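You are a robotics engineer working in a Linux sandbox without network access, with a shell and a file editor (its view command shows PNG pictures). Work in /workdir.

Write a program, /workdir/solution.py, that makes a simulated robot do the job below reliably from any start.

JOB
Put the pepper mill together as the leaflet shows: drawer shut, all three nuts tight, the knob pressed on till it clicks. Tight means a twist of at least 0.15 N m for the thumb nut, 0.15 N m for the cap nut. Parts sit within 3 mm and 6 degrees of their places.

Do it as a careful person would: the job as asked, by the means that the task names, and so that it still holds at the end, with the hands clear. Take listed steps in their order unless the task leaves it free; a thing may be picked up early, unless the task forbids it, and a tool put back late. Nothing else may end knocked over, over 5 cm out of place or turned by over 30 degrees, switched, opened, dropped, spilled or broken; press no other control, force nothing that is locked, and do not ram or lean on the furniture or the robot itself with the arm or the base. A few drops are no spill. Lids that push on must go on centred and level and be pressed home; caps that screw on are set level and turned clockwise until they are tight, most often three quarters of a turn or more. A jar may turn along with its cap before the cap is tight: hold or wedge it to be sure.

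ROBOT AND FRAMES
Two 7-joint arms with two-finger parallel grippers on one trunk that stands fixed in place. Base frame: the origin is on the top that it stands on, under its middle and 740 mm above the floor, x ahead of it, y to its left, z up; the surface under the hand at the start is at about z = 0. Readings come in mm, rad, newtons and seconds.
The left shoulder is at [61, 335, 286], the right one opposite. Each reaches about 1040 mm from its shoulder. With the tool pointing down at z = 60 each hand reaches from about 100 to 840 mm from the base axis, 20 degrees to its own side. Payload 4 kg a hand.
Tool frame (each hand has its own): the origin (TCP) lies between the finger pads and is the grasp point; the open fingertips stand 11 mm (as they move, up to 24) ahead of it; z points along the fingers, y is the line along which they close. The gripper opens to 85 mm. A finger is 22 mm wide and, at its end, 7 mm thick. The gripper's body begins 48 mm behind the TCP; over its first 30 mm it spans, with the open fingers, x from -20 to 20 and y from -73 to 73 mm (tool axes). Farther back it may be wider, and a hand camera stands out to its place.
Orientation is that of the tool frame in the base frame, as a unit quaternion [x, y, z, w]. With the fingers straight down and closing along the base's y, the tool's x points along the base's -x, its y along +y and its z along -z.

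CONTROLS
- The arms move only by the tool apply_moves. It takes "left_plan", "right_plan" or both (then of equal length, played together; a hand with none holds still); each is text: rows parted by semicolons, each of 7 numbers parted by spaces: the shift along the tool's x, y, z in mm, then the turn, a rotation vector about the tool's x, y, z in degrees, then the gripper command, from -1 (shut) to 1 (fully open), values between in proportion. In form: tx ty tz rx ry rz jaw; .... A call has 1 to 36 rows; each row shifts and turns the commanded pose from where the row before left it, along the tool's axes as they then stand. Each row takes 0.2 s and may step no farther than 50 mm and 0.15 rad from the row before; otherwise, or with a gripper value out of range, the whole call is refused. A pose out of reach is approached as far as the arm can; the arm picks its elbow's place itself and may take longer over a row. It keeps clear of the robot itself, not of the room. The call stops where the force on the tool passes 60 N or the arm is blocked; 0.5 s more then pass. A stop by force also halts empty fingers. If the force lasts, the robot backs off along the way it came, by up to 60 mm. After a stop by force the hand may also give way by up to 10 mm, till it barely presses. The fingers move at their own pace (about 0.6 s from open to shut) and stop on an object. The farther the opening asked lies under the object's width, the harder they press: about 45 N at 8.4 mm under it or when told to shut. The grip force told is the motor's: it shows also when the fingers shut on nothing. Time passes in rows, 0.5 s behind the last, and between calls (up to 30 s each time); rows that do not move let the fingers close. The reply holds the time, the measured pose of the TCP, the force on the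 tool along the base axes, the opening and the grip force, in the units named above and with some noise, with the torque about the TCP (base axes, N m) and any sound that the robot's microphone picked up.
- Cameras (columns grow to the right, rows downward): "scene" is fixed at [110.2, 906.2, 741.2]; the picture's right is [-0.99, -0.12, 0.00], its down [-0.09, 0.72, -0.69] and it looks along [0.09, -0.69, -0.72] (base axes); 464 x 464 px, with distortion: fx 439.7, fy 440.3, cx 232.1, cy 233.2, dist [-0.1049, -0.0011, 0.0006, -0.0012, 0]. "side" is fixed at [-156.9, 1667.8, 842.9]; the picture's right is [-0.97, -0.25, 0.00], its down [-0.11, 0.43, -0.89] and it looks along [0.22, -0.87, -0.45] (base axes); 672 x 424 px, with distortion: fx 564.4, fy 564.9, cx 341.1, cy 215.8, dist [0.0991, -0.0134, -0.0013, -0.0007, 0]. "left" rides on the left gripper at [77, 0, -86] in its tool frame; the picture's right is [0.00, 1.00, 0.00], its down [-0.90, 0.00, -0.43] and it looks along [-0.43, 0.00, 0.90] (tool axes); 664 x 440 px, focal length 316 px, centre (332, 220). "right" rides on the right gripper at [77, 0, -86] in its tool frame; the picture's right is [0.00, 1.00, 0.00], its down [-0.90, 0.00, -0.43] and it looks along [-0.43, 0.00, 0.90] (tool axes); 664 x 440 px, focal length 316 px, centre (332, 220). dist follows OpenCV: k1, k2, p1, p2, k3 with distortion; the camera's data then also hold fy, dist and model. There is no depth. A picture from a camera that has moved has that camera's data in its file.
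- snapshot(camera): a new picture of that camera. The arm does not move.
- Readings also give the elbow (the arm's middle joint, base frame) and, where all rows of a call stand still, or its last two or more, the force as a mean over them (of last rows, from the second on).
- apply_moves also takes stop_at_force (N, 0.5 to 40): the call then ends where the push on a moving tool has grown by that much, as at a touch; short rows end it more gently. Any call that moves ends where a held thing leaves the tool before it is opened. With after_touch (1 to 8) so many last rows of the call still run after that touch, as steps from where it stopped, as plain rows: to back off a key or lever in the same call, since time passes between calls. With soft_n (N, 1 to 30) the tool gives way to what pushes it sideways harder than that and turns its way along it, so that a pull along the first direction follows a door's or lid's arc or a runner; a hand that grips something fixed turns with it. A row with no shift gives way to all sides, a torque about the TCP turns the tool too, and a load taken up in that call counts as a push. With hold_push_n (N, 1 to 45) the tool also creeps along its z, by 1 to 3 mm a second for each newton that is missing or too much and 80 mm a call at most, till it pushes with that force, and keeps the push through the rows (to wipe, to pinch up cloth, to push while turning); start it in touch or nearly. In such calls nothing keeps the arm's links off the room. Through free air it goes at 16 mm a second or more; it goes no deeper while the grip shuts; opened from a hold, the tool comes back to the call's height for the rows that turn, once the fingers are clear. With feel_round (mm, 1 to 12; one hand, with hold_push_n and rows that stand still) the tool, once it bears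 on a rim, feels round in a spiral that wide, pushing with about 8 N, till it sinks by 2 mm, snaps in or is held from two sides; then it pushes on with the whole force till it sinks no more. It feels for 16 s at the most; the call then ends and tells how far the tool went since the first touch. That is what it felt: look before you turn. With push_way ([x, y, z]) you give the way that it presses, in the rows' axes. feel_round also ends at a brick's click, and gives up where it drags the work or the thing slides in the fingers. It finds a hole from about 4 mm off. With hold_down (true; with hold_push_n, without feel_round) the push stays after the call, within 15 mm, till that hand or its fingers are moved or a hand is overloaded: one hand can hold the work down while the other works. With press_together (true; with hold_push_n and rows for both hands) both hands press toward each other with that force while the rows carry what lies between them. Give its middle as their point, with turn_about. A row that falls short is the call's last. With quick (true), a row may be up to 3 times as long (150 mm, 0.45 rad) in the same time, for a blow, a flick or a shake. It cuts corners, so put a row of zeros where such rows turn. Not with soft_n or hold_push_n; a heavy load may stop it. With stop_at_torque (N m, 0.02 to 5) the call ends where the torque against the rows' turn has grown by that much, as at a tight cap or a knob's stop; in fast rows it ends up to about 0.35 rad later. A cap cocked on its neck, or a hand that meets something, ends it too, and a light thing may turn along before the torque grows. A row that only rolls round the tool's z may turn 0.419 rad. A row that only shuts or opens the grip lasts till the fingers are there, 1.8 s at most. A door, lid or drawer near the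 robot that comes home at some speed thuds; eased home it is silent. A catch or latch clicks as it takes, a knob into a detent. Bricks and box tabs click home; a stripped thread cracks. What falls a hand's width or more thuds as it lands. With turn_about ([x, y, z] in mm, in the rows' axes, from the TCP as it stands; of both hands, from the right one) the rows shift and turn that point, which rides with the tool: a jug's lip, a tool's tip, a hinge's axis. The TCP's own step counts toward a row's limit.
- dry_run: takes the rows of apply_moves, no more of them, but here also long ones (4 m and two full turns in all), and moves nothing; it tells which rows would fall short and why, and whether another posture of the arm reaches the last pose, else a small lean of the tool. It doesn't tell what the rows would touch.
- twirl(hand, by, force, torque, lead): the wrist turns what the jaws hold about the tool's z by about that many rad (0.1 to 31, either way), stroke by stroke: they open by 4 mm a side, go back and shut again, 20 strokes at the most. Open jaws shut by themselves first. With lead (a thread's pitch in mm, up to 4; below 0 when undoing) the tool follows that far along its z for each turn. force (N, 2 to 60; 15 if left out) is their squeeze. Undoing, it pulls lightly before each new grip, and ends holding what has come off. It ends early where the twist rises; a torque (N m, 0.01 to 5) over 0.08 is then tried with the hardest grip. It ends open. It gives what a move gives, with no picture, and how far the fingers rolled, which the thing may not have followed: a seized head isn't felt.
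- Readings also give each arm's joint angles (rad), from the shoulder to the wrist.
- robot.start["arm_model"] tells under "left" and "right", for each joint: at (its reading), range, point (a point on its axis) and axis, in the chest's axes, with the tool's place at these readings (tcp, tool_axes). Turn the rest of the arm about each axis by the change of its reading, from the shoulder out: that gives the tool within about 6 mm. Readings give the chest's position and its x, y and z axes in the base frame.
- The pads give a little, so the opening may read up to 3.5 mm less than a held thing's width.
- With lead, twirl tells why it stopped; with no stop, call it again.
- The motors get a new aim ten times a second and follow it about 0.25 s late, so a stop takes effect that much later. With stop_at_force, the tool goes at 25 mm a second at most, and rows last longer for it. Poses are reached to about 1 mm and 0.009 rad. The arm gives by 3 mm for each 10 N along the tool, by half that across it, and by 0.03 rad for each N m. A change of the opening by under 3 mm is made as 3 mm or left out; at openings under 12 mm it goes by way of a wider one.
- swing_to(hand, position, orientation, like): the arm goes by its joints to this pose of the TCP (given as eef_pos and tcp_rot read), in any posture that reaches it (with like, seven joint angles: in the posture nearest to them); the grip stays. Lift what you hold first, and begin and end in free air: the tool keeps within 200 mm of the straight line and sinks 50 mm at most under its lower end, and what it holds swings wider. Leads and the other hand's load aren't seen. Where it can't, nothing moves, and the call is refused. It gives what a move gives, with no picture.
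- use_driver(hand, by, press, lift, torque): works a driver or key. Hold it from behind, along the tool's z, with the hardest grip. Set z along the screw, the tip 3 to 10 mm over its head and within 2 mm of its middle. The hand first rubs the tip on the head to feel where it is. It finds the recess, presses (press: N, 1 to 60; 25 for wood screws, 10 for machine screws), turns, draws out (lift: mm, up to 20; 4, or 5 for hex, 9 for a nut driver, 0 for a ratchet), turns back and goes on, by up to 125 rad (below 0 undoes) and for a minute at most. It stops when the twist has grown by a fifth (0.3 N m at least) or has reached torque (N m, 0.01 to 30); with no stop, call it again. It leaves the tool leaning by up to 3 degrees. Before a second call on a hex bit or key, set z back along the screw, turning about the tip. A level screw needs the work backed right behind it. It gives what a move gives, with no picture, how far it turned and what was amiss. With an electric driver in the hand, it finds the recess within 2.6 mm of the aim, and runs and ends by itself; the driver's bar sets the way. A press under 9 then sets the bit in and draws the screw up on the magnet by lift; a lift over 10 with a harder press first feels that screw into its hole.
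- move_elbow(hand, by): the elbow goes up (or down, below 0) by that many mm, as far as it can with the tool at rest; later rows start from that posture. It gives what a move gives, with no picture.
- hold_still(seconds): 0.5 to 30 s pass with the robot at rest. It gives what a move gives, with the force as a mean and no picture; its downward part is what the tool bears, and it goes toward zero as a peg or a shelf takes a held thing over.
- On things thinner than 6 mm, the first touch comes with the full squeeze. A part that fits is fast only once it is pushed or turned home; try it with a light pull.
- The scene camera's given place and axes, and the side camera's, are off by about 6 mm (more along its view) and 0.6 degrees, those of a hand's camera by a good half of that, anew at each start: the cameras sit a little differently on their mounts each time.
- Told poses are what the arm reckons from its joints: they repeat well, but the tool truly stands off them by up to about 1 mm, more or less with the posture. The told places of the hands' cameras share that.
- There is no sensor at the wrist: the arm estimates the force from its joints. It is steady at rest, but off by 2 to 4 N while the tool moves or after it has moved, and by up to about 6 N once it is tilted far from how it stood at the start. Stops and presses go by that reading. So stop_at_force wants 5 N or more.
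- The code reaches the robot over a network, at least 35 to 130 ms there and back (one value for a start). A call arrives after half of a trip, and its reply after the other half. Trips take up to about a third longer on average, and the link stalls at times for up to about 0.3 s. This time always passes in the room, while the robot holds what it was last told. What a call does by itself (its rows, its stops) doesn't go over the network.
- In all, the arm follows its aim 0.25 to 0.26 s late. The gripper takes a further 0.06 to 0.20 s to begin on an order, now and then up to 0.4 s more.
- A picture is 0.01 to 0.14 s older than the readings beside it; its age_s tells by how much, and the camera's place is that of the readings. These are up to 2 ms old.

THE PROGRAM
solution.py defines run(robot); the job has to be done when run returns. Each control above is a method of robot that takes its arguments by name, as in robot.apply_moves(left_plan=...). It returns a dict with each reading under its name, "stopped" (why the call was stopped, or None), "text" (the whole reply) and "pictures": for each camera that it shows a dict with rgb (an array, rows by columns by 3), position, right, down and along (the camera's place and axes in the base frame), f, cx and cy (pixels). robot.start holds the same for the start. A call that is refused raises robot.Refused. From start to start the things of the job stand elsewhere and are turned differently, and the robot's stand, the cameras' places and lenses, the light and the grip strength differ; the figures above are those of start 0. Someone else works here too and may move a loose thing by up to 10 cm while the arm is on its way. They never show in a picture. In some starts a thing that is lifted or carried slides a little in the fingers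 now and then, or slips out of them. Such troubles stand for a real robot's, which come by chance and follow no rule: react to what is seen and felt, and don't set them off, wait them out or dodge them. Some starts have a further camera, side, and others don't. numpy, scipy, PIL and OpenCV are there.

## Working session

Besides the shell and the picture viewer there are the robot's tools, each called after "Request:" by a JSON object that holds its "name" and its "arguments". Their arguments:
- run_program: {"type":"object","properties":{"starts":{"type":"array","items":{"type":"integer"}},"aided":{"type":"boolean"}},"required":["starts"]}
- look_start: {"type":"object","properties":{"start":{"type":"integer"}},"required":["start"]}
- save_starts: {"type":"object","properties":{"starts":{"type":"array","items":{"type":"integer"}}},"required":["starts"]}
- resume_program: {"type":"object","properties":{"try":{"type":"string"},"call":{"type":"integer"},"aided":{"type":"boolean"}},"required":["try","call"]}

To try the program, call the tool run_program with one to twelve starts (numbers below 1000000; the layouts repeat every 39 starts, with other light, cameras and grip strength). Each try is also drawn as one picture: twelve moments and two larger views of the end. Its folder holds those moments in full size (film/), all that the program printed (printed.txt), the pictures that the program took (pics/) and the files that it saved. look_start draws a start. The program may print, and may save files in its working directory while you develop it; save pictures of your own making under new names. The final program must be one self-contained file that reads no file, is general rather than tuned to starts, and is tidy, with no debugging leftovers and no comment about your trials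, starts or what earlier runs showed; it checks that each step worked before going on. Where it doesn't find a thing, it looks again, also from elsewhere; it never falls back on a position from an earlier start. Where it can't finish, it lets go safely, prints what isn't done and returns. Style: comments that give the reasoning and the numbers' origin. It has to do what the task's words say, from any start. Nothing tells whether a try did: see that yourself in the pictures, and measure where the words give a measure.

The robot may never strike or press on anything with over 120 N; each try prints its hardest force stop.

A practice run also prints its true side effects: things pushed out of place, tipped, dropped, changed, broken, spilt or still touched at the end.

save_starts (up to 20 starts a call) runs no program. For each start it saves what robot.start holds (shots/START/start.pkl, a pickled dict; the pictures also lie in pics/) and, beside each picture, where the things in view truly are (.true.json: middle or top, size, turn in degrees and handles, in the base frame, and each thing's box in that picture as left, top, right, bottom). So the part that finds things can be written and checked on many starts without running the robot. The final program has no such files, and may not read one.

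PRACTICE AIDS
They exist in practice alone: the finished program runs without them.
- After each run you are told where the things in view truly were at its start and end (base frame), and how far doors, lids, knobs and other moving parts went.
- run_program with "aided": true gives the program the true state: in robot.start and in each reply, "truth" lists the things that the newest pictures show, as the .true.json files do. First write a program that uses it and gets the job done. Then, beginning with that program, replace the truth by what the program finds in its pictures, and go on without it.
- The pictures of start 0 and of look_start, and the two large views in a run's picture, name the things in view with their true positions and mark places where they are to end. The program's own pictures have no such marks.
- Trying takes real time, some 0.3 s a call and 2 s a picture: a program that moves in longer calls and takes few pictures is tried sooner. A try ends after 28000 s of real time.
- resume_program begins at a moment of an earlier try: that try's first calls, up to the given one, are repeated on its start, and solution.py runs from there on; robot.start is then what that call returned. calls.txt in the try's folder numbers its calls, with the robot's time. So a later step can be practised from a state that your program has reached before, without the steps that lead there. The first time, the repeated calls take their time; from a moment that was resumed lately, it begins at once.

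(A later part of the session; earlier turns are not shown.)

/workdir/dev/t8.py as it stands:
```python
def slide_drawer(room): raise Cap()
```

View /workdir/pics/pure.png

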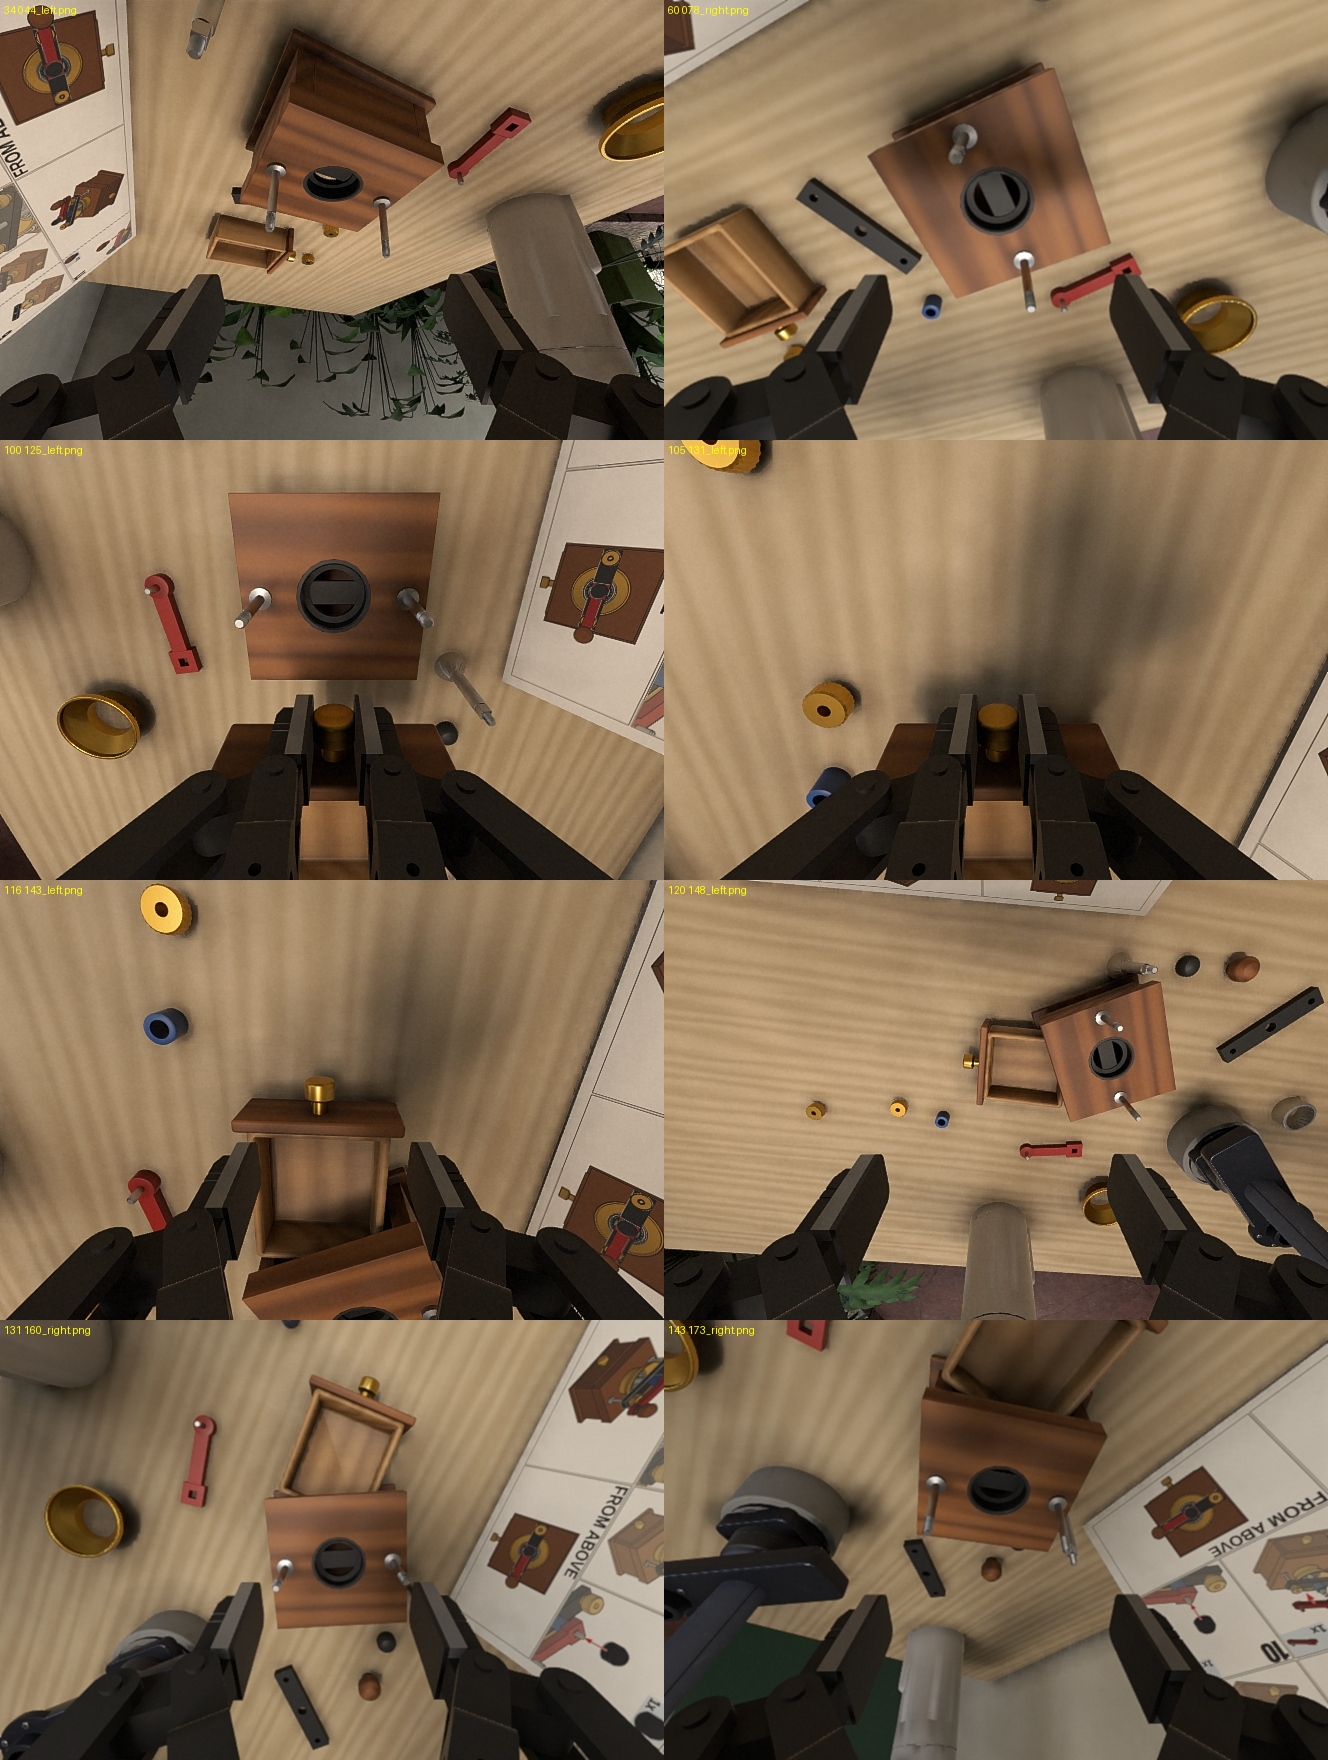

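```bash
cd /workdir && cat src/90_run.py && cat src/70_handle.py && sed -n 1,140p src/15_parts.py
```

```text
def attempt(room, step, *arguments, tries=14):
    """Runs a step. After a miss the hands set down what they hold, lost parts are sought, and it runs again."""
    for room.misses in range(tries):
        try:
            for hand in room.hands:
                if hand.load:
                    unload(room, hand)
            if room.leaflet is not None:
                locate(room)
            return step(room, *arguments)
        except Trouble as trouble:
            print(f"{step.__name__}: {trouble}")
    raise Stuck(f"{tries} tries at {step.__name__} have failed")


def build(room):
    attempt(room, first_look, tries=2)
    # A hand that can't get all round the case where it first stands is calibrated on it once it has been moved.
    for step in (calibrate, make_room, calibrate, slide_drawer):
        attempt(room, step)
    for name in ("ring burr", "shaft", "hopper", "bridge"):
        attempt(room, stack, name)
    attempt(room, thumb_nuts)
    attempt(room, stack, "spacer")
    for step in (fit_crank, fit_cap, fit_knob, shut_drawer):
        attempt(room, step)


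def run(robot):
    room = Room(robot)
    try:
        build(room)
    except Stuck as why:
        print(f"Stopping, as {why}. Not done:",
              ", ".join(p.name for p in room.parts.values() if not p.done and p is not room.case))
    for hand in room.hands:
        try:
            if hand.load:
                unload(room, hand)
            hand.park(room.other(hand).joints[None])
        except (Trouble, Stuck) as trouble:
            print(trouble)


# ----------------------------------------------------------------------------
# Taking parts up and putting them down
# ----------------------------------------------------------------------------

FAR, NEAR = 100.0, 40.0  # mm back along the fingers from which a part is looked at before it is gripped
SPARE = 16.0             # the fingers come down this much wider than the part

Grasp = namedtuple("Grasp", "tool width")  # the tool's pose in the part's frame


def fitting_grasps(part):
    """The grips from straight above with which a part can be put into the mill."""
    point, width, across = part.holds[0]
    yaws = np.arange(0, 360, 15) if across is None else heading(across) + np.array([-90, 90])
    if part.name == "drawer":  # with the camera over it, the drawer would hide the case
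        yaws = yaws[:1]
    return [Grasp(tool_down((*point[:2], part.tips), yaw) @ shift(z=-tip_ahead(width)), width) for yaw in yaws]


def any_grasps(part):
    """All grips with level pads on a part as it stands or lies, each with the tool's tilt."""
    small = part.shape.radius < 20  # about as long as wide, so that even lying it can be gripped from any side
    for point, width, across in part.holds:
        line = np.cross(Z, part.pose[:3, 2]) if across is None else part.pose[:3, :3] @ across
        if abs(line[2]) > 0.3:
            continue
        for yaw in heading(line) + np.arange(-90, 270, 15 if small or norm(line) < 0.3 else 180):
            upright = tool_down(carry(part.pose, point), yaw)
            if small:
                span = carry(inv(upright) @ part.pose, part.shape.hull)[:, 1]
                upright, width = upright @ shift(y=(span.min() + span.max()) / 2), round(np.ptp(span))
            # Off the pads' middle, the fingers keep clear of the table or of something close by.
            for tilt, (aside, deep) in itertools.product((0, 15, -15, 30, -30, -40, 45, 60, 70),
                                                         ((0, 5), (0, 2.5), (7, 5), (7, 1.5), (-6, 2.5))):
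                tool = upright @ turn(Y, tilt) @ shift(np.copysign(1, tilt) * aside, 0, deep - tip_ahead(width))
                yield Grasp(inv(part.pose) @ tool, width), tilt


def reach_in(hand, part, tools, width, but=()):
    """What each pose of the fingers round a part costs, in seconds; endless where they can't get in."""
    balls = gripper_balls(min(width + SPARE, 85))
    rated = [hand.rate(np.array(tools) @ shift(z=-back), balls, [part, *but]) for back in (0, 20, NEAR)]
    Q, gaps = rated[-1][0], np.min([gaps for _, gaps in rated], 0)
    # A tight fit between neighbours, and a wrist wound far round, are worth some seconds to avoid.
    return np.where(gaps > part.margin, hand.effort(Q) + np.abs(Q[:, 6]) + 0.5 * np.maximum(15 - gaps, 0), np.inf)


def fits_round(part, grasp):
    """Whether the part itself leaves room for the open fingers on their way in, and for the hand behind them."""
    points, tip = carry(inv(grasp.tool), part.shape.samples[:, 0]), tip_ahead(grasp.width)
    aside, out, back = np.abs(points[:, 0]), np.abs(points[:, 1]) - grasp.width / 2, tip - points[:, 2]
    under_fingers = (aside < 10.5) & (out > SPARE / 2 - 3) & (out < SPARE / 2 + 8) & (back > 0)
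    return not (under_fingers | (aside < 20) & (out < 35) & (back > 62) | (aside < 40) & (back > 80)).any()


def rate_grasps(hand, part, grasps):
    tools, widths = (np.array(c) for c in zip(*grasps))
    costs = np.where([fits_round(part, grasp) for grasp in grasps], hand.room.whim(len(grasps)), np.inf)
    costs += 20 * sum(norm(place[:2] - part.pose[:2, 3]) < 100 for place in hand.barred)  # so the other hand tries
    for width in set(widths):
        same = widths == width
        costs[same] += reach_in(hand, part, part.pose @ tools[same], width)
    return costs


def take(room, hand, part, grasp):
    """Looks at a part twice on the way in, grips it and lifts it."""
    def at(back):
        return part.pose @ grasp.tool @ shift(z=-back)

    hand.back_out()
    hand.fingers(grasp.width + SPARE)
    backs = (FAR, NEAR) if hand.rate(at(FAR), hand.carried())[1][0] > 5 else (NEAR,)
    hand.go(at(backs[0]))
    for back in backs:
        planned = at(0)
        sight_loose(room, hand.look(at(back)), part)
        if norm((inv(planned) @ at(0))[:3, 3]) > 15 or lean(inv(planned) @ at(0)) > 10 \
                or abs(yaw_of(inv(planned) @ at(0))) > 20 or np.isinf(rate_grasps(hand, part, [grasp])[0]):
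            raise Trouble(f"the {part.name} or a neighbour of it has been moved")
    hand.line(at(NEAR - 5))
    hand.way_out = at(NEAR)[:3, 3]
    try:
        hand.reach(at(0), f"the {part.name}")
        hand.fingers(0)
        if not -4.5 < hand.opening - grasp.width < 2:
            hand.fingers(grasp.width + SPARE)
            part.note_absent()
            raise Trouble(f"the fingers did not close on the {part.name} as they should")
    except Trouble:
        part.unsure, part.margin = True, min(part.margin + 2, 5)
        raise
    hand.load, hand.gripped, part.margin, part.absences = part, hand.opening, 0.5, []
    # The pads have centred the part between them; along the other two axes it is where it stood.
    off = (inv(hand.tool) @ at(0))[:3, 3]
    hand.held = shift(off[0], 0, off[2]) @ inv(grasp.tool)
    hand.back_out()


def let_go(hand, spare=SPARE):
    part, hand.load = hand.load, None
    part.pose = hand.tool @ hand.held
    hand.fingers(hand.gripped + spare)


def put_down(room, hand, T):
    """Sets the load on the table in that pose, by touch."""
    part = hand.load
    hand.go(T @ inv(hand.held) @ shift(z=-NEAR))
    sight_load(hand, hand.look())
    hand.line(shift(z=10) @ T @ inv(hand.held), 10)
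    hand.line(shift(z=-2) @ T @ inv(hand.held), 1.5, stop_at_force=6)
    let_go(hand)
    room.set_pose(part, T)
    hand.back_out()
    part.unsure = lean(hand.tool @ turn(X, 180)) > 25 or lean(T) > 20  # so it may have tipped or rolled
    part.unsure |= sight_loose(room, hand.look(), part) < 0.75
    locate(room)


def from_table_edge(room, points):
    """How far within the stretch of table that is proven by what stands or stood on it."""
    room.proven += [p.pose[:2, 3] for p in room.resting()]
    feet = [(0, 0)] + [hand.arm.shoulder[:2] for hand in room.hands]
    ends = carry(room.leaflet, [(0, LEAFLET_HALF, 0), (0, -LEAFLET_HALF, 0)])[:, :2]
    hull = cv2.convexHull(np.r_[room.proven + feet, ends].astype(np.float32))
    return np.array([cv2.pointPolygonTest(hull, (float(x), float(y)), True) for x, y, _ in points])


# In the case's frame: its foot, and the lane before it in which the drawer and the fingers on its knob come in.
FOOT = np.array([-62, -62, -99]), np.array([62, 62, 999])
LANE = np.array([-49, -196, -99]), np.array([49, -62, 999])


def elbow_room(room, part, points):
    """Free mm round points where a part might be set down, the mill's own place kept free too."""
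    gaps = [from_part(points, p) - 15 * (p is room.case) for p in room.resting([part])]
    if room.berth is not None:
        local = carry(inv(room.berth), points)
        gaps += [from_box(local, *FOOT) - 30] + [from_box(local, *LANE)] * (part.name != "drawer")
    return np.min(gaps + [room.from_furniture(points) - 10], 0)


def free_places(room, part, attitude, near, takers):
    """Poses on the table, leaning as the attitude does, from which the part can be taken again; and their costs.

    takers: the pairs of a hand and a grip that it is meant for; without a grip, easy reach is enough.
    """
    attitude = on_table(part, pose(axes=attitude[:3, :3]) @ pose(-part.shape.middle))
    grid = block(np.arange(50, 700, 25), np.arange(-600, 601, 25), [5])
    least = (part.shape.high - part.shape.middle)[:2].min()
    grid = grid[(elbow_room(room, part, grid) > least + 18) & (from_table_edge(room, grid) > least - 15)]
    poses = np.reshape([standing(x, y, yaw) @ attitude for x, y, _ in grid for yaw in range(0, 360, 30)], (-1, 4, 4))
    corners = block(*np.linspace(part.shape.low, part.shape.high, 3).T)
    gaps = elbow_room(room, part, corners @ poses[:, :3, :3].transpose(0, 2, 1) + poses[:, None, :3, 3]).min(1)
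    roomy = 50 if lean(attitude) < 20 else 150  # to turn it up, the hand must come in aslant
    costs = norm(poses[:, :2, 3] - near[:2]) / 50 + 0.15 * np.maximum(roomy - gaps, 0) + room.whim(len(poses))
    easy = {hand: np.abs(norm(poses[:, :2, 3] - hand.arm.shoulder[:2]) - 490) < 190 for hand, _ in takers}
    order = [k for k in np.argsort(costs) if gaps[k] > 18 and any(near_enough[k] for near_enough in easy.values())]
    poses, costs = poses[order[:1200]], costs[order[:1200]]
    if len(poses) and takers[0][1] is not None:
        costs += np.min([reach_in(hand, part, poses @ grasp.tool, grasp.width) for hand, grasp in takers], 0) / 2
    return poses[np.isfinite(costs)], costs[np.isfinite(costs)]


def place_for(hand, part, grasp, poses, costs):
    """The best of these poses to which the hand can bring the part in that grip, if any."""
    costs = costs + reach_in(hand, part, poses @ grasp.tool, grasp.width)
    return poses[costs.argmin()] if np.isfinite(costs).any() else None


def ranked_grasps(room, part):
    """Hand, grip and tilt for each way to take a part that is open, the best first."""
    grasps, tilts = zip(*any_grasps(part))
    costs = np.array([rate_grasps(hand, part, grasps) for hand in room.hands]) + np.abs(tilts) / 6
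    order = zip(*np.unravel_index(np.argsort(costs, None, kind="stable"), costs.shape))
    return [(room.hands[h], grasps[k], tilts[k]) for h, k in order if np.isfinite(costs[h, k])]


def restage(room, part, takers=(), neighbours=True):
    """Moves a part to a free place where the takers can get at it; one that lies is turned up on the way."""
    rest = part.rest_in(part.pose)
    if rest is not UPRIGHT or not takers:
        takers = [(hand, None) for hand in dict(takers) or room.hands]
    # Where it lies too cramped for a grip that turns it up, it is first moved as it lies.
    backs = sorted({rest.back, 0}, reverse=True)
    for back, (hand, grasp, tilt) in itertools.product(backs, ranked_grasps(room, part)):
        for after in {tilt + back, tilt - back}:
            attitude = tool_down((0, 0, 0), 0, after) @ inv(grasp.tool)
            if -45 < after < 78 and abs(lean(attitude) - rest.tipped + back) < 6:
                T = place_for(hand, part, grasp, *free_places(room, part, attitude, part.pose[:3, 3], takers))
                if T is not None:
                    take(room, hand, part, grasp)
                    return put_down(room, hand, T)
    loose = [p for p in room.resting([part, room.case, *room.fitted()]) if norm((p.pose - part.pose)[:3, 3]) < 180]
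    if not (neighbours and loose):
        part.unsure, part.margin = True, 0.5
        raise Trouble(f"no way to move the {part.name}")
    restage(room, loose[np.argmin([norm((p.pose - part.pose)[:3, 3]) for p in loose] + 20 * room.whim(len(loose)))],
            neighbours=False)


def unload(room, hand):
    """Sets down what a hand still holds after a miss, as it stood or lay before, to take it afresh."""
    part = hand.load
    hand.back_out()
    places = free_places(room, part, part.pose, hand.aim[:3, 3], [(hand, None)])
    T = place_for(hand, part, Grasp(inv(hand.held), hand.gripped), *places)
    put_down(room, hand, part.pose if T is None else T)


def fetch(room, part, goals):
    """Takes a part in a grip that can fit it. goals(held) gives the part's poses at the mill, one of which must do."""
    mill = [room.case, *room.fitted()]
    for _ in range(6):
        grasps = fitting_grasps(part)
        there = np.array([[reach_in(hand, part, [T @ g.tool for T in goals(inv(g.tool))], g.width, mill).min()
                           for g in grasps[:2]] * (len(grasps) // len(grasps[:2])) for hand in room.hands])
        if np.isinf(there).all():
            raise Trouble(f"no hand reaches the place of the {part.name}")
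        costs = there / 4 + [rate_grasps(hand, part, grasps) for hand in room.hands]
        if lean(part.pose) < 20 and np.isfinite(costs.min()):
            h, k = np.unravel_index(costs.argmin(), costs.shape)
            take(room, room.hands[h], part, grasps[k])
            return room.hands[h]
        restage(room, part, [(room.hands[h], grasps[k]) for h, k in np.argwhere(np.isfinite(there))
                             if part.symmetry or k % 6 == 0])
    raise Trouble(f"the {part.name} can't be got into a grip that fits it")


# ----------------------------------------------------------------------------
# The mill: its parts as measured in close pictures, their places as the leaflet shows them
# ----------------------------------------------------------------------------

POST_X, POST_TOP = 46.0, 121.0   # the two threaded posts, in the case's frame
SHAFT_FOOT, SHAFT_TOP = 56.0, 147.0
SQUARE_FOOT, SQUARE_TOP = 127.0, 136.0  # the shaft's 7 mm square, which takes the crank
CRANK_REACH = 68.0               # from the square hole to the knob's pin
RUN_DOWN = 6.0                   # a nut rests this high on its thread's first turn; the pitch is 1 mm


def case_shape():
    posts = [Piece([(0, 70), (6.9, 70), (6.9, 73.2), (2.9, 73.2), (2.9, 119.5), (1.8, POST_TOP), (0, POST_TOP)],
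                   at=shift(x)) for x in (-POST_X, POST_X)]
    seat = Piece([(0, 51.7), (15.9, 51.7), (15.9, 57.8), (20.9, 57.8), (20.9, 70), (0, 70)], hole=True)
    return Shape([box(-62, 62, -62, 62, 0, 10, 2), box(-55, -43, -55, 55, 10, 52), box(43, 55, -55, 55, 10, 52),
                  box(-44, 44, 43, 55, 10, 52), box(-59, 59, -59, 59, 52, 70),
                  seat, rod(23.7, 69.6, 70, hole=True)] + posts, 2.5)


def drawer_shape():
    wall = [(0, 0), (3.4, 0), (4.8, 0.6), (5.4, 2), (5.4, 33.2), (5.1, 34.2), (4.4, 34.9), (3.4, 35.2), (2, 35.2),
            (1, 34.9), (0.3, 34.2), (0.11, 33.2), (0.11, 4), (0, 4)]
    knob = [(0, 42), (4.2, 42), (4.2, 51), (8.6, 51), (8.6, 60.5), (7.1, 62), (0, 62)]
    return Shape([Piece(wall, 36.6, 42.7, shift(0, 13.9)), box(-49, 49, -42, -34.2, 0, 39.6, 2),
                  Piece(knob, at=shift(z=21) @ turn(X, 90))], 2.5)


def shaft_shape():
    """The square is drawn round: it is too small and shiny to be seen, and is felt for instead."""
    return turned((0, 0), (12.5, 0), (13.5, 1), (13.5, 6), (6, 22.5), (5, 25), (5, 71), (4, 71), (4, 80),
                  (2.9, 80), (2.9, 90), (2, 91), (0, 91))


def bridge_shape():
    return Shape([box(-57, 57, -11, 11, 0, 10), rod(5.65, 0, 10, hole=True),
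                  rod(3.7, 0, 10, POST_X, hole=True), rod(3.7, 0, 10, -POST_X, hole=True)])


def crank_shape():
    pin = Piece([(0, 9), (2.9, 9), (2.9, 23.2), (2.3, 24), (0, 24)], at=shift(CRANK_REACH))
    return Shape([box(-11, 11, -11, 11, 0, 9), box(10, CRANK_REACH, -6.8, 6.8, 0, 8.9), rod(9.9, 0, 9, CRANK_REACH),
                  pin, box(-3.9, 3.9, -3.9, 3.9, 0, 9, hole=True)], 1.2)


def turned(*profile):
    return Shape([Piece(profile)], 1.2 if max(profile)[0] < 15 else 1.8)


# A place for the fingers: the middle of where they touch, the width there, and the line along which
# they close (None: any line across a turned part).
Hold = namedtuple("Hold", "point width across", defaults=[None])

# A way to lie on the table after a fall: tipped about an own axis by so many degrees. Turned back
# by the second angle and let go, the part comes to stand, or at least to lie on its side.
Rest = namedtuple("Rest", "axis tipped back")
UPRIGHT, ON_SIDE, ON_HEAD = Rest(Y, 0, 0), Rest(Y, 90, 90), Rest(Y, 180, 90)


class Part:
    """One loose part: what it is like, where it belongs and where it was last seen."""

    def __init__(self, name, shape, colour, symmetry, goal, holds, tips, ledges=(), rests=()):
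        self.name, self.shape, self.rests = name, shape, [UPRIGHT, *rests]
        self.colour, self.fill = colour  # the colour's name, and the share of its outline that shows in it
        self.symmetry = symmetry  # degrees after which it looks the same again; 0 if it is round
        self.goal = goal          # its final pose in the case's frame
        self.holds = holds        # it is fitted by the first, from above
        self.tips = tips          # the fingertips then end at this height on it, clear of what lies under it
        self.ledges = ledges      # heights of its foot at which it may catch on its way down
        self.pose = None          # where it was last seen
        self.found = False        # whether it is taken to be there still
        self.seen_from = np.inf   # mm from which that was; a nearer picture tells it better
        self.unsure = name == "case"  # how it lies, or which way it faces, is yet to be settled by close looks
        self.absences = []        # places at which a close look hasn't shown it
        self.margin = 0.5         # mm that a hand taking it keeps from other things; more once it has met one
        self.wound = 0.0          # rad by which a nut has been turned down
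        self.seat = None          # once it is on the mill, its pose in the case's frame
        self.done = False         # home, and for a nut tight

    def note_absent(self):
        self.found = False
        self.absences.append(self.pose[:3, 3])

    def rest_in(self, T):
        """The way of lying that is nearest to a pose."""
        if self.symmetry == 360:
            return min(self.rests, key=lambda rest: lean(T @ turn(rest.axis, -rest.tipped)))
        return min(self.rests, key=lambda rest: abs(lean(T) - rest.tipped))


def mill_parts():
    """The parts by name, in the leaflet's order."""
    ring = turned((14.3, 0), (19.5, 0), (19.9, 1), (19.9, 19), (19.4, 22), (16.7, 22), (14.3, 8.8))
    hopper = turned((20.7, 0), (24.5, 0), (24.5, 11), (34, 27.6), (35.3, 28), (35.7, 28.8), (35.5, 29.4),
                    (35.1, 29.8), (34.5, 30), (33.7, 29.6), (33.3, 28.8), (20.7, 11.6))
    thumb = turned((3.1, 0), (7.5, 0), (7.5, 3), (10.85, 4.3), (10.85, 13), (9.95, 14), (3.1, 14))
    spacer = turned((5.2, 0), (8.9, 0), (8.9, 17), (5.2, 17))
    cap = turned((3.3, 0), (8.1, 0), (10.8, 2.8), (10.8, 12.5), (8.4, 17), (4, 18.7), (0, 19), (0, 13), (3.3, 13))
    knob = turned((4.3, 0), (7.8, 0), (7.8, 4.4), (12.85, 11.7), (12.85, 22.9), (10.1, 26.5), (4.8, 30), (0, 30),
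                  (0, 16), (4.3, 16))
    on_shaft = (SHAFT_TOP, SQUARE_TOP, SQUARE_FOOT)
    parts = [
        # The case is held with one finger in the burr's seat and one outside its top, or by a post.
        Part("case", case_shape(), ("warm", 0.7), 360, np.eye(4),
             [Hold((0, y, 65), 41.8, Y) for y in (38.1, -38.1)] + [Hold((x, 0, 88), 6, X) for x in (46, -46)], 60),
        Part("drawer", drawer_shape(), ("warm", 0.92), 360, shift(0, -20.8, 10),
             [Hold((0, -57.5, 21), 17.2, X)] + [Hold((x, 5, 22), 5.4, X) for x in (39.3, -39.3)]
             + [Hold((x, 10, 17.6), 35.2, Z) for x in (36, -36)] + [Hold((0, -57.5, 21), 17.2, Z)],
             14, [], [Rest(Y, 85, 85), Rest(-Y, 85, 85)]),
        Part("ring burr", ring, ("steel", 0.45), 0, shift(z=58), [Hold((0, 0, 11), 40)], 12, [70],
             [ON_SIDE, ON_HEAD]),
        Part("shaft", shaft_shape(), ("steel", 0.65), 0, shift(z=SHAFT_FOOT), [Hold((0, 0, 48), 10)], 54, [80, 66],
             [Rest(Y, 97, 97)]),
        Part("hopper", hopper, ("brass", 0.6), 0, shift(z=70), [Hold((0, 0, 28.5), 72), Hold((0, 0, 4), 49)], 21,
             [80], [Rest(Y, 66, 66), Rest(Y, 180, 114)]),
        Part("bridge", bridge_shape(), ("black", 0.95), 180, shift(z=100),
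             [Hold((x, 0, 6), 22, Y) for x in (0, 45, -45)] + [Hold((20, 0, 5), 10, Z)],
             2, [*on_shaft, POST_TOP], [Rest(X, 90, 45)]),
        *(Part(f"thumb nut {k}", thumb, ("brass", 0.9), 0, shift(x, 0, 110), [Hold((0, 0, 9), 21.8)], 4.5,
               [POST_TOP], [Rest(Y, 53, 53), ON_SIDE, ON_HEAD]) for k, x in ((1, POST_X), (2, -POST_X))),
        Part("spacer", spacer, ("blue", 0.6), 0, shift(z=110), [Hold((0, 0, 8.5), 17.8)], 3, on_shaft, [ON_SIDE]),
        Part("crank", crank_shape(), ("red", 0.9), 360, shift(z=SQUARE_FOOT),
             [Hold((0, 0, 5), 22, Y), Hold((35, 0, 5), 14, Y), Hold((35, 0, 4.5), 9, Z), Hold((CRANK_REACH, 0, 17), 6)],
             1.8, on_shaft[:2],
             [Rest(axis, tipped, tipped - 45) for axis in (X, -X) for tipped in (90, 117)] + [Rest(Y, 169, 98)]),
        Part("cap nut", cap, ("black", 0.95), 0, shift(z=138), [Hold((0, 0, 8), 21.8)], 4, [SHAFT_TOP],
             [Rest(Y, 46, 46), ON_SIDE, Rest(Y, 118, 28), Rest(Y, 162, 72), ON_HEAD]),
        Part("knob", knob, ("wood", 0.9), 0, shift(CRANK_REACH, 0, SQUARE_TOP), [Hold((0, 0, 17), 26)], 9, [151],
             [Rest(Y, 66, 66), ON_SIDE, Rest(Y, 135, 45), ON_HEAD]),
    ]
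    return {part.name: part for part in parts}
```

```bash
cd /workdir && echo 'def stack(room,*a): raise Cap()' > dev/t8.py && cat src/*.py dev/logwrap.py dev/t6.py dev/t8.py > solution.py && python3 -c "import ast;ast.parse(open('solution.py').read())" && cat dev/sum.sh && cat dev/show.py && cat dev/u.py
```

```text
#!/bin/bash
# sum.sh run : troubles of each start
for d in /workdir/runs/$(printf %03d $1)_start${2:-*}; do echo "== ${d##*start} $(grep -E '^[0-9]+ [0-9]+s' $d/log.txt | tail -1 | cut -d' ' -f1,2) $(grep ===== $d/log.txt | tail -1 | cut -c12-)"; awk '/^[0-9]/{n=$1} /PRINT|BAD|REFUSED|SETTLE|Error|DROP/{sub(/^ *# (PRINT )?/,""); print "  " n, $0} /heard/&&!/snap/{sub(/.*heard/,"heard"); print "  " n, substr($0,1,14)}' $d/log.txt | cut -c1-${W:-130} | head -${N:-8}; done
import sys; sys.path.insert(0,'/workdir/dev')
from u import *
S=load()
ims=[]
for a in sys.argv[1:]:
    run,ns=a.split(':'); r,s=run.split('/')
    for v in views(S,f'{int(r):03d}_start{s}',[int(n) for n in ns.split(',')]):
        im=v.rgb.copy();cv2.putText(im,f'{s}:{v.n}',(5,20),0,.6,(255,0,0),2);ims.append(im)
mont(ims,'/workdir/pics/show.png',2 if len(ims)<5 else 3)
import pickle,numpy as np,cv2,sys
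sys.path.insert(0,'/workdir/dev')
from mont import mont
from lay import truth
np.set_printoptions(suppress=True,precision=2,linewidth=170)
def start(s): return pickle.load(open(f'/workdir/shots/{s}/start.pkl','rb'))
def proj(P,X):
    v=np.asarray(X,float)-P['position'];z=v@P['along'];x=v@P['right']/z;y=v@P['down']/z
    if 'dist' in P:
        k=P['dist'];r=x*x+y*y;g=1+k[0]*r+k[1]*r*r;x,y=x*g,y*g
    return np.stack([P['cx']+P['f']*x,P['cy']+P.get('fy',P['f'])*y],-1)
def ray(P,u,v):
    x,y=(u-P['cx'])/P['f'],(v-P['cy'])/P['f']
    if 'dist' in P:
        x0,y0=x,y
        for i in range(5):
            r=x*x+y*y;g=1+P['dist'][0]*r+P['dist'][1]*r*r;x,y=x0/g,y0/g
    d=P['along']+x*P['right']+y*P['down'];return d/np.linalg.norm(d)
def tri(obs):
    A=np.zeros((3,3));b=np.zeros(3)
    for P,u,v in obs:
        d=ray(P,u,v);M=np.eye(3)-np.outer(d,d);A+=M;b+=M@P['position']
    return np.linalg.solve(A,b)
def load(pat='[0-9]*'):
    import glob,types
    m=types.ModuleType('S');src=''.join(open(f).read() for f in sorted(glob.glob('/workdir/src/'+pat+'.py')))
    open('/tmp/S_all.py','w').write(src);exec(compile(src,'/tmp/S_all.py','exec'),m.__dict__);return m
def overlay(S,v,items,z=3,pad=20,size=None,draw=True):
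    pts=[v.pixels(S.carry(T,S.Outline(sh,T,v).points)) for sh,T in items];A=np.concatenate(pts+[np.clip(v.pixels(S.carry(items[0][1],items[0][0].middle))[None],10,[650,430])])
    lo=np.maximum(A.min(0)-pad,0).astype(int);hi=np.minimum(A.max(0)+pad,[664,440]).astype(int)
    if size: z=size/(hi-lo).max()
    im=cv2.resize(v.rgb[lo[1]:hi[1],lo[0]:hi[0]],None,fx=z,fy=z,interpolation=cv2.INTER_CUBIC)
    im=(255*(im/255.)**.7).astype(np.uint8)
    if draw:
      for p in A[:-1]: cv2.circle(im,tuple((((p-lo+.5)*z-.5)*16).astype(int)),12,(0,255,0),-1,cv2.LINE_AA,4)
    return im
def views(S,run,nums=None,mounts=None):
    import glob
    out=[]
    for f in sorted(glob.glob(f'/workdir/runs/{run}/v/*.pkl')):
        if nums is not None and int(f[-8:-4]) not in nums: continue
        P=pickle.load(open(f,'rb'));h=P['hand'];v=S.View(P['rgb'],h,S.pose(P['state'][h+'_eef_pos'],S.Rotation.from_quat(P['state'][h+'_tcp_rot']).as_matrix()),P['opening'],mounts or P['mounts']);v.P=P;v.n=P['n'];v.s=run;out.append(v)
    return out
def six(T):
    from scipy.spatial.transform import Rotation
    return np.r_[T[:3,3],np.degrees(Rotation.from_matrix(T[:3,:3]).as_euler('xyz'))]
NM={'case':'mill case','drawer':'mill drawer','shaft':'burr shaft','bridge':'bridge bar','spacer':'spacer sleeve','knob':'wooden knob'}
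def tname(p): return NM.get(p.name,p.name.rstrip(' 12'))
def tpose(S,t,p): return S.standing(*t['centre'][:2],t['yaw'],t['foot_top_z'][0])@S.shift(*-p.shape.middle[:2])
def sub(f,a,b):
    f='/workdir/'+f;s=open(f).read();assert a in s,(f,a);open(f,'w').write(s.replace(a,b))
def redef(f,name,text):
    import re
    f='/workdir/'+f;s=open(f).read();m=re.search(r'^def '+name+r'\(.*?(?=^\S|\Z)',s[0:],re.S|re.M);i=m.start()
    j=re.search(r'\n\n\n\S|\Z',s[i:]).start()+i;open(f,'w').write(s[:i]+text.strip('\n')+(s[j:] or '\n'))
def v9(S,s,keep=None):
    import glob
    run=s if isinstance(s,str) else f'009_start{s}';m=pickle.load(open('/workdir/dev/mounts.pkl','rb')).get(run);out=[]
    for f in sorted(glob.glob(f'/workdir/runs/{run}/v/*.pkl')):
        P=pickle.load(open(f,'rb'))
        if keep and not keep(P): continue
        h=P['hand'];v=S.View(P['rgb'],h,S.pose(P['state'][h+'_eef_pos'],S.Rotation.from_quat(P['state'][h+'_tcp_rot']).as_matrix()),P['opening'],m or P['mounts']);v.P=P;v.n=P['n'];v.s=s;yield v
def shotviews(S,k):
    st=start(k);out=[];m={h:S.MOUNT.copy() for h in S.HANDS}
    for h in S.HANDS:
        v=S.View(st['pictures'][h]['rgb'],h,S.pose(st[h+'_eef_pos'],S.Rotation.from_quat(st[h+'_tcp_rot']).as_matrix()),st[h+'_width'],m);v.P=dict(truth=truth(k),state=st,loads={},stack=[],hand=h);v.n=0;v.s=k;out.append(v)
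    return out
def true_leaflet(S,k):
    t=[t for t in truth(k%39) if t['name']=='leaflet'][0];return S.standing(*t['centre'][:2],t['yaw']+90)@S.shift(-96.5)
```

Request:
{"name": "run_program", "arguments": {"starts": [183], "aided": true}}

```text
start 183: the program ran to its end; ended at 234 s after 127 calls; force stops 0; side effects: none; picture: runs/022_start183/film.png
truly, at the start (base frame, mm): mill case middle [253.0, 108.0, 61.0], turned 135.0 degrees; mill drawer middle [428.0, 290.0, 20.0], turned -135.0 degrees; ring burr middle [-33.0, -106.0, 11.0], turned -20.0 degrees; burr shaft middle [272.0, -25.0, 46.0], turned 137.0 degrees; hopper middle [2.0, 167.0, 15.0], turned 125.0 degrees; bridge bar middle [345.0, 200.0, 5.0], turned -21.0 degrees; spacer sleeve middle [262.0, 260.0, 9.0], turned -89.0 degrees; crank middle [124.0, 178.0, 12.0], turned 53.0 degrees; thumb nut middle [312.0, 293.0, 7.0], turned 5.0 degrees; thumb nut middle [381.0, 382.0, 7.0], turned 12.0 degrees; cap nut middle [225.0, -82.0, 10.0], turned -51.0 degrees; wooden knob middle [187.0, -122.0, 15.0], turned 84.0 degrees; leaflet middle [514.0, 11.0, 133.0], turned -135.0 degrees
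truly, at the end (base frame, mm): mill case middle [246.0, 100.0, 61.0], turned 137.0 degrees; mill drawer middle [261.0, 115.0, 30.0], turned 137.0 degrees; ring burr middle [-33.0, -106.0, 11.0], turned -20.0 degrees; burr shaft middle [272.0, -25.0, 46.0], turned 137.0 degrees; hopper middle [2.0, 167.0, 15.0], turned 125.0 degrees; bridge bar middle [101.0, -126.0, 5.0], turned -90.0 degrees; spacer sleeve middle [262.0, 260.0, 9.0], turned -89.0 degrees; crank middle [124.0, 178.0, 12.0], turned 53.0 degrees; thumb nut middle [312.0, 293.0, 7.0], turned 5.0 degrees; thumb nut middle [381.0, 382.0, 7.0], turned 12.0 degrees; cap nut middle [225.0, -82.0, 10.0], turned -51.0 degrees; wooden knob middle [187.0, -122.0, 15.0], turned 84.0 degrees; leaflet middle [514.0, 11.0, 133.0], turned -135.0 degrees
time cap
```

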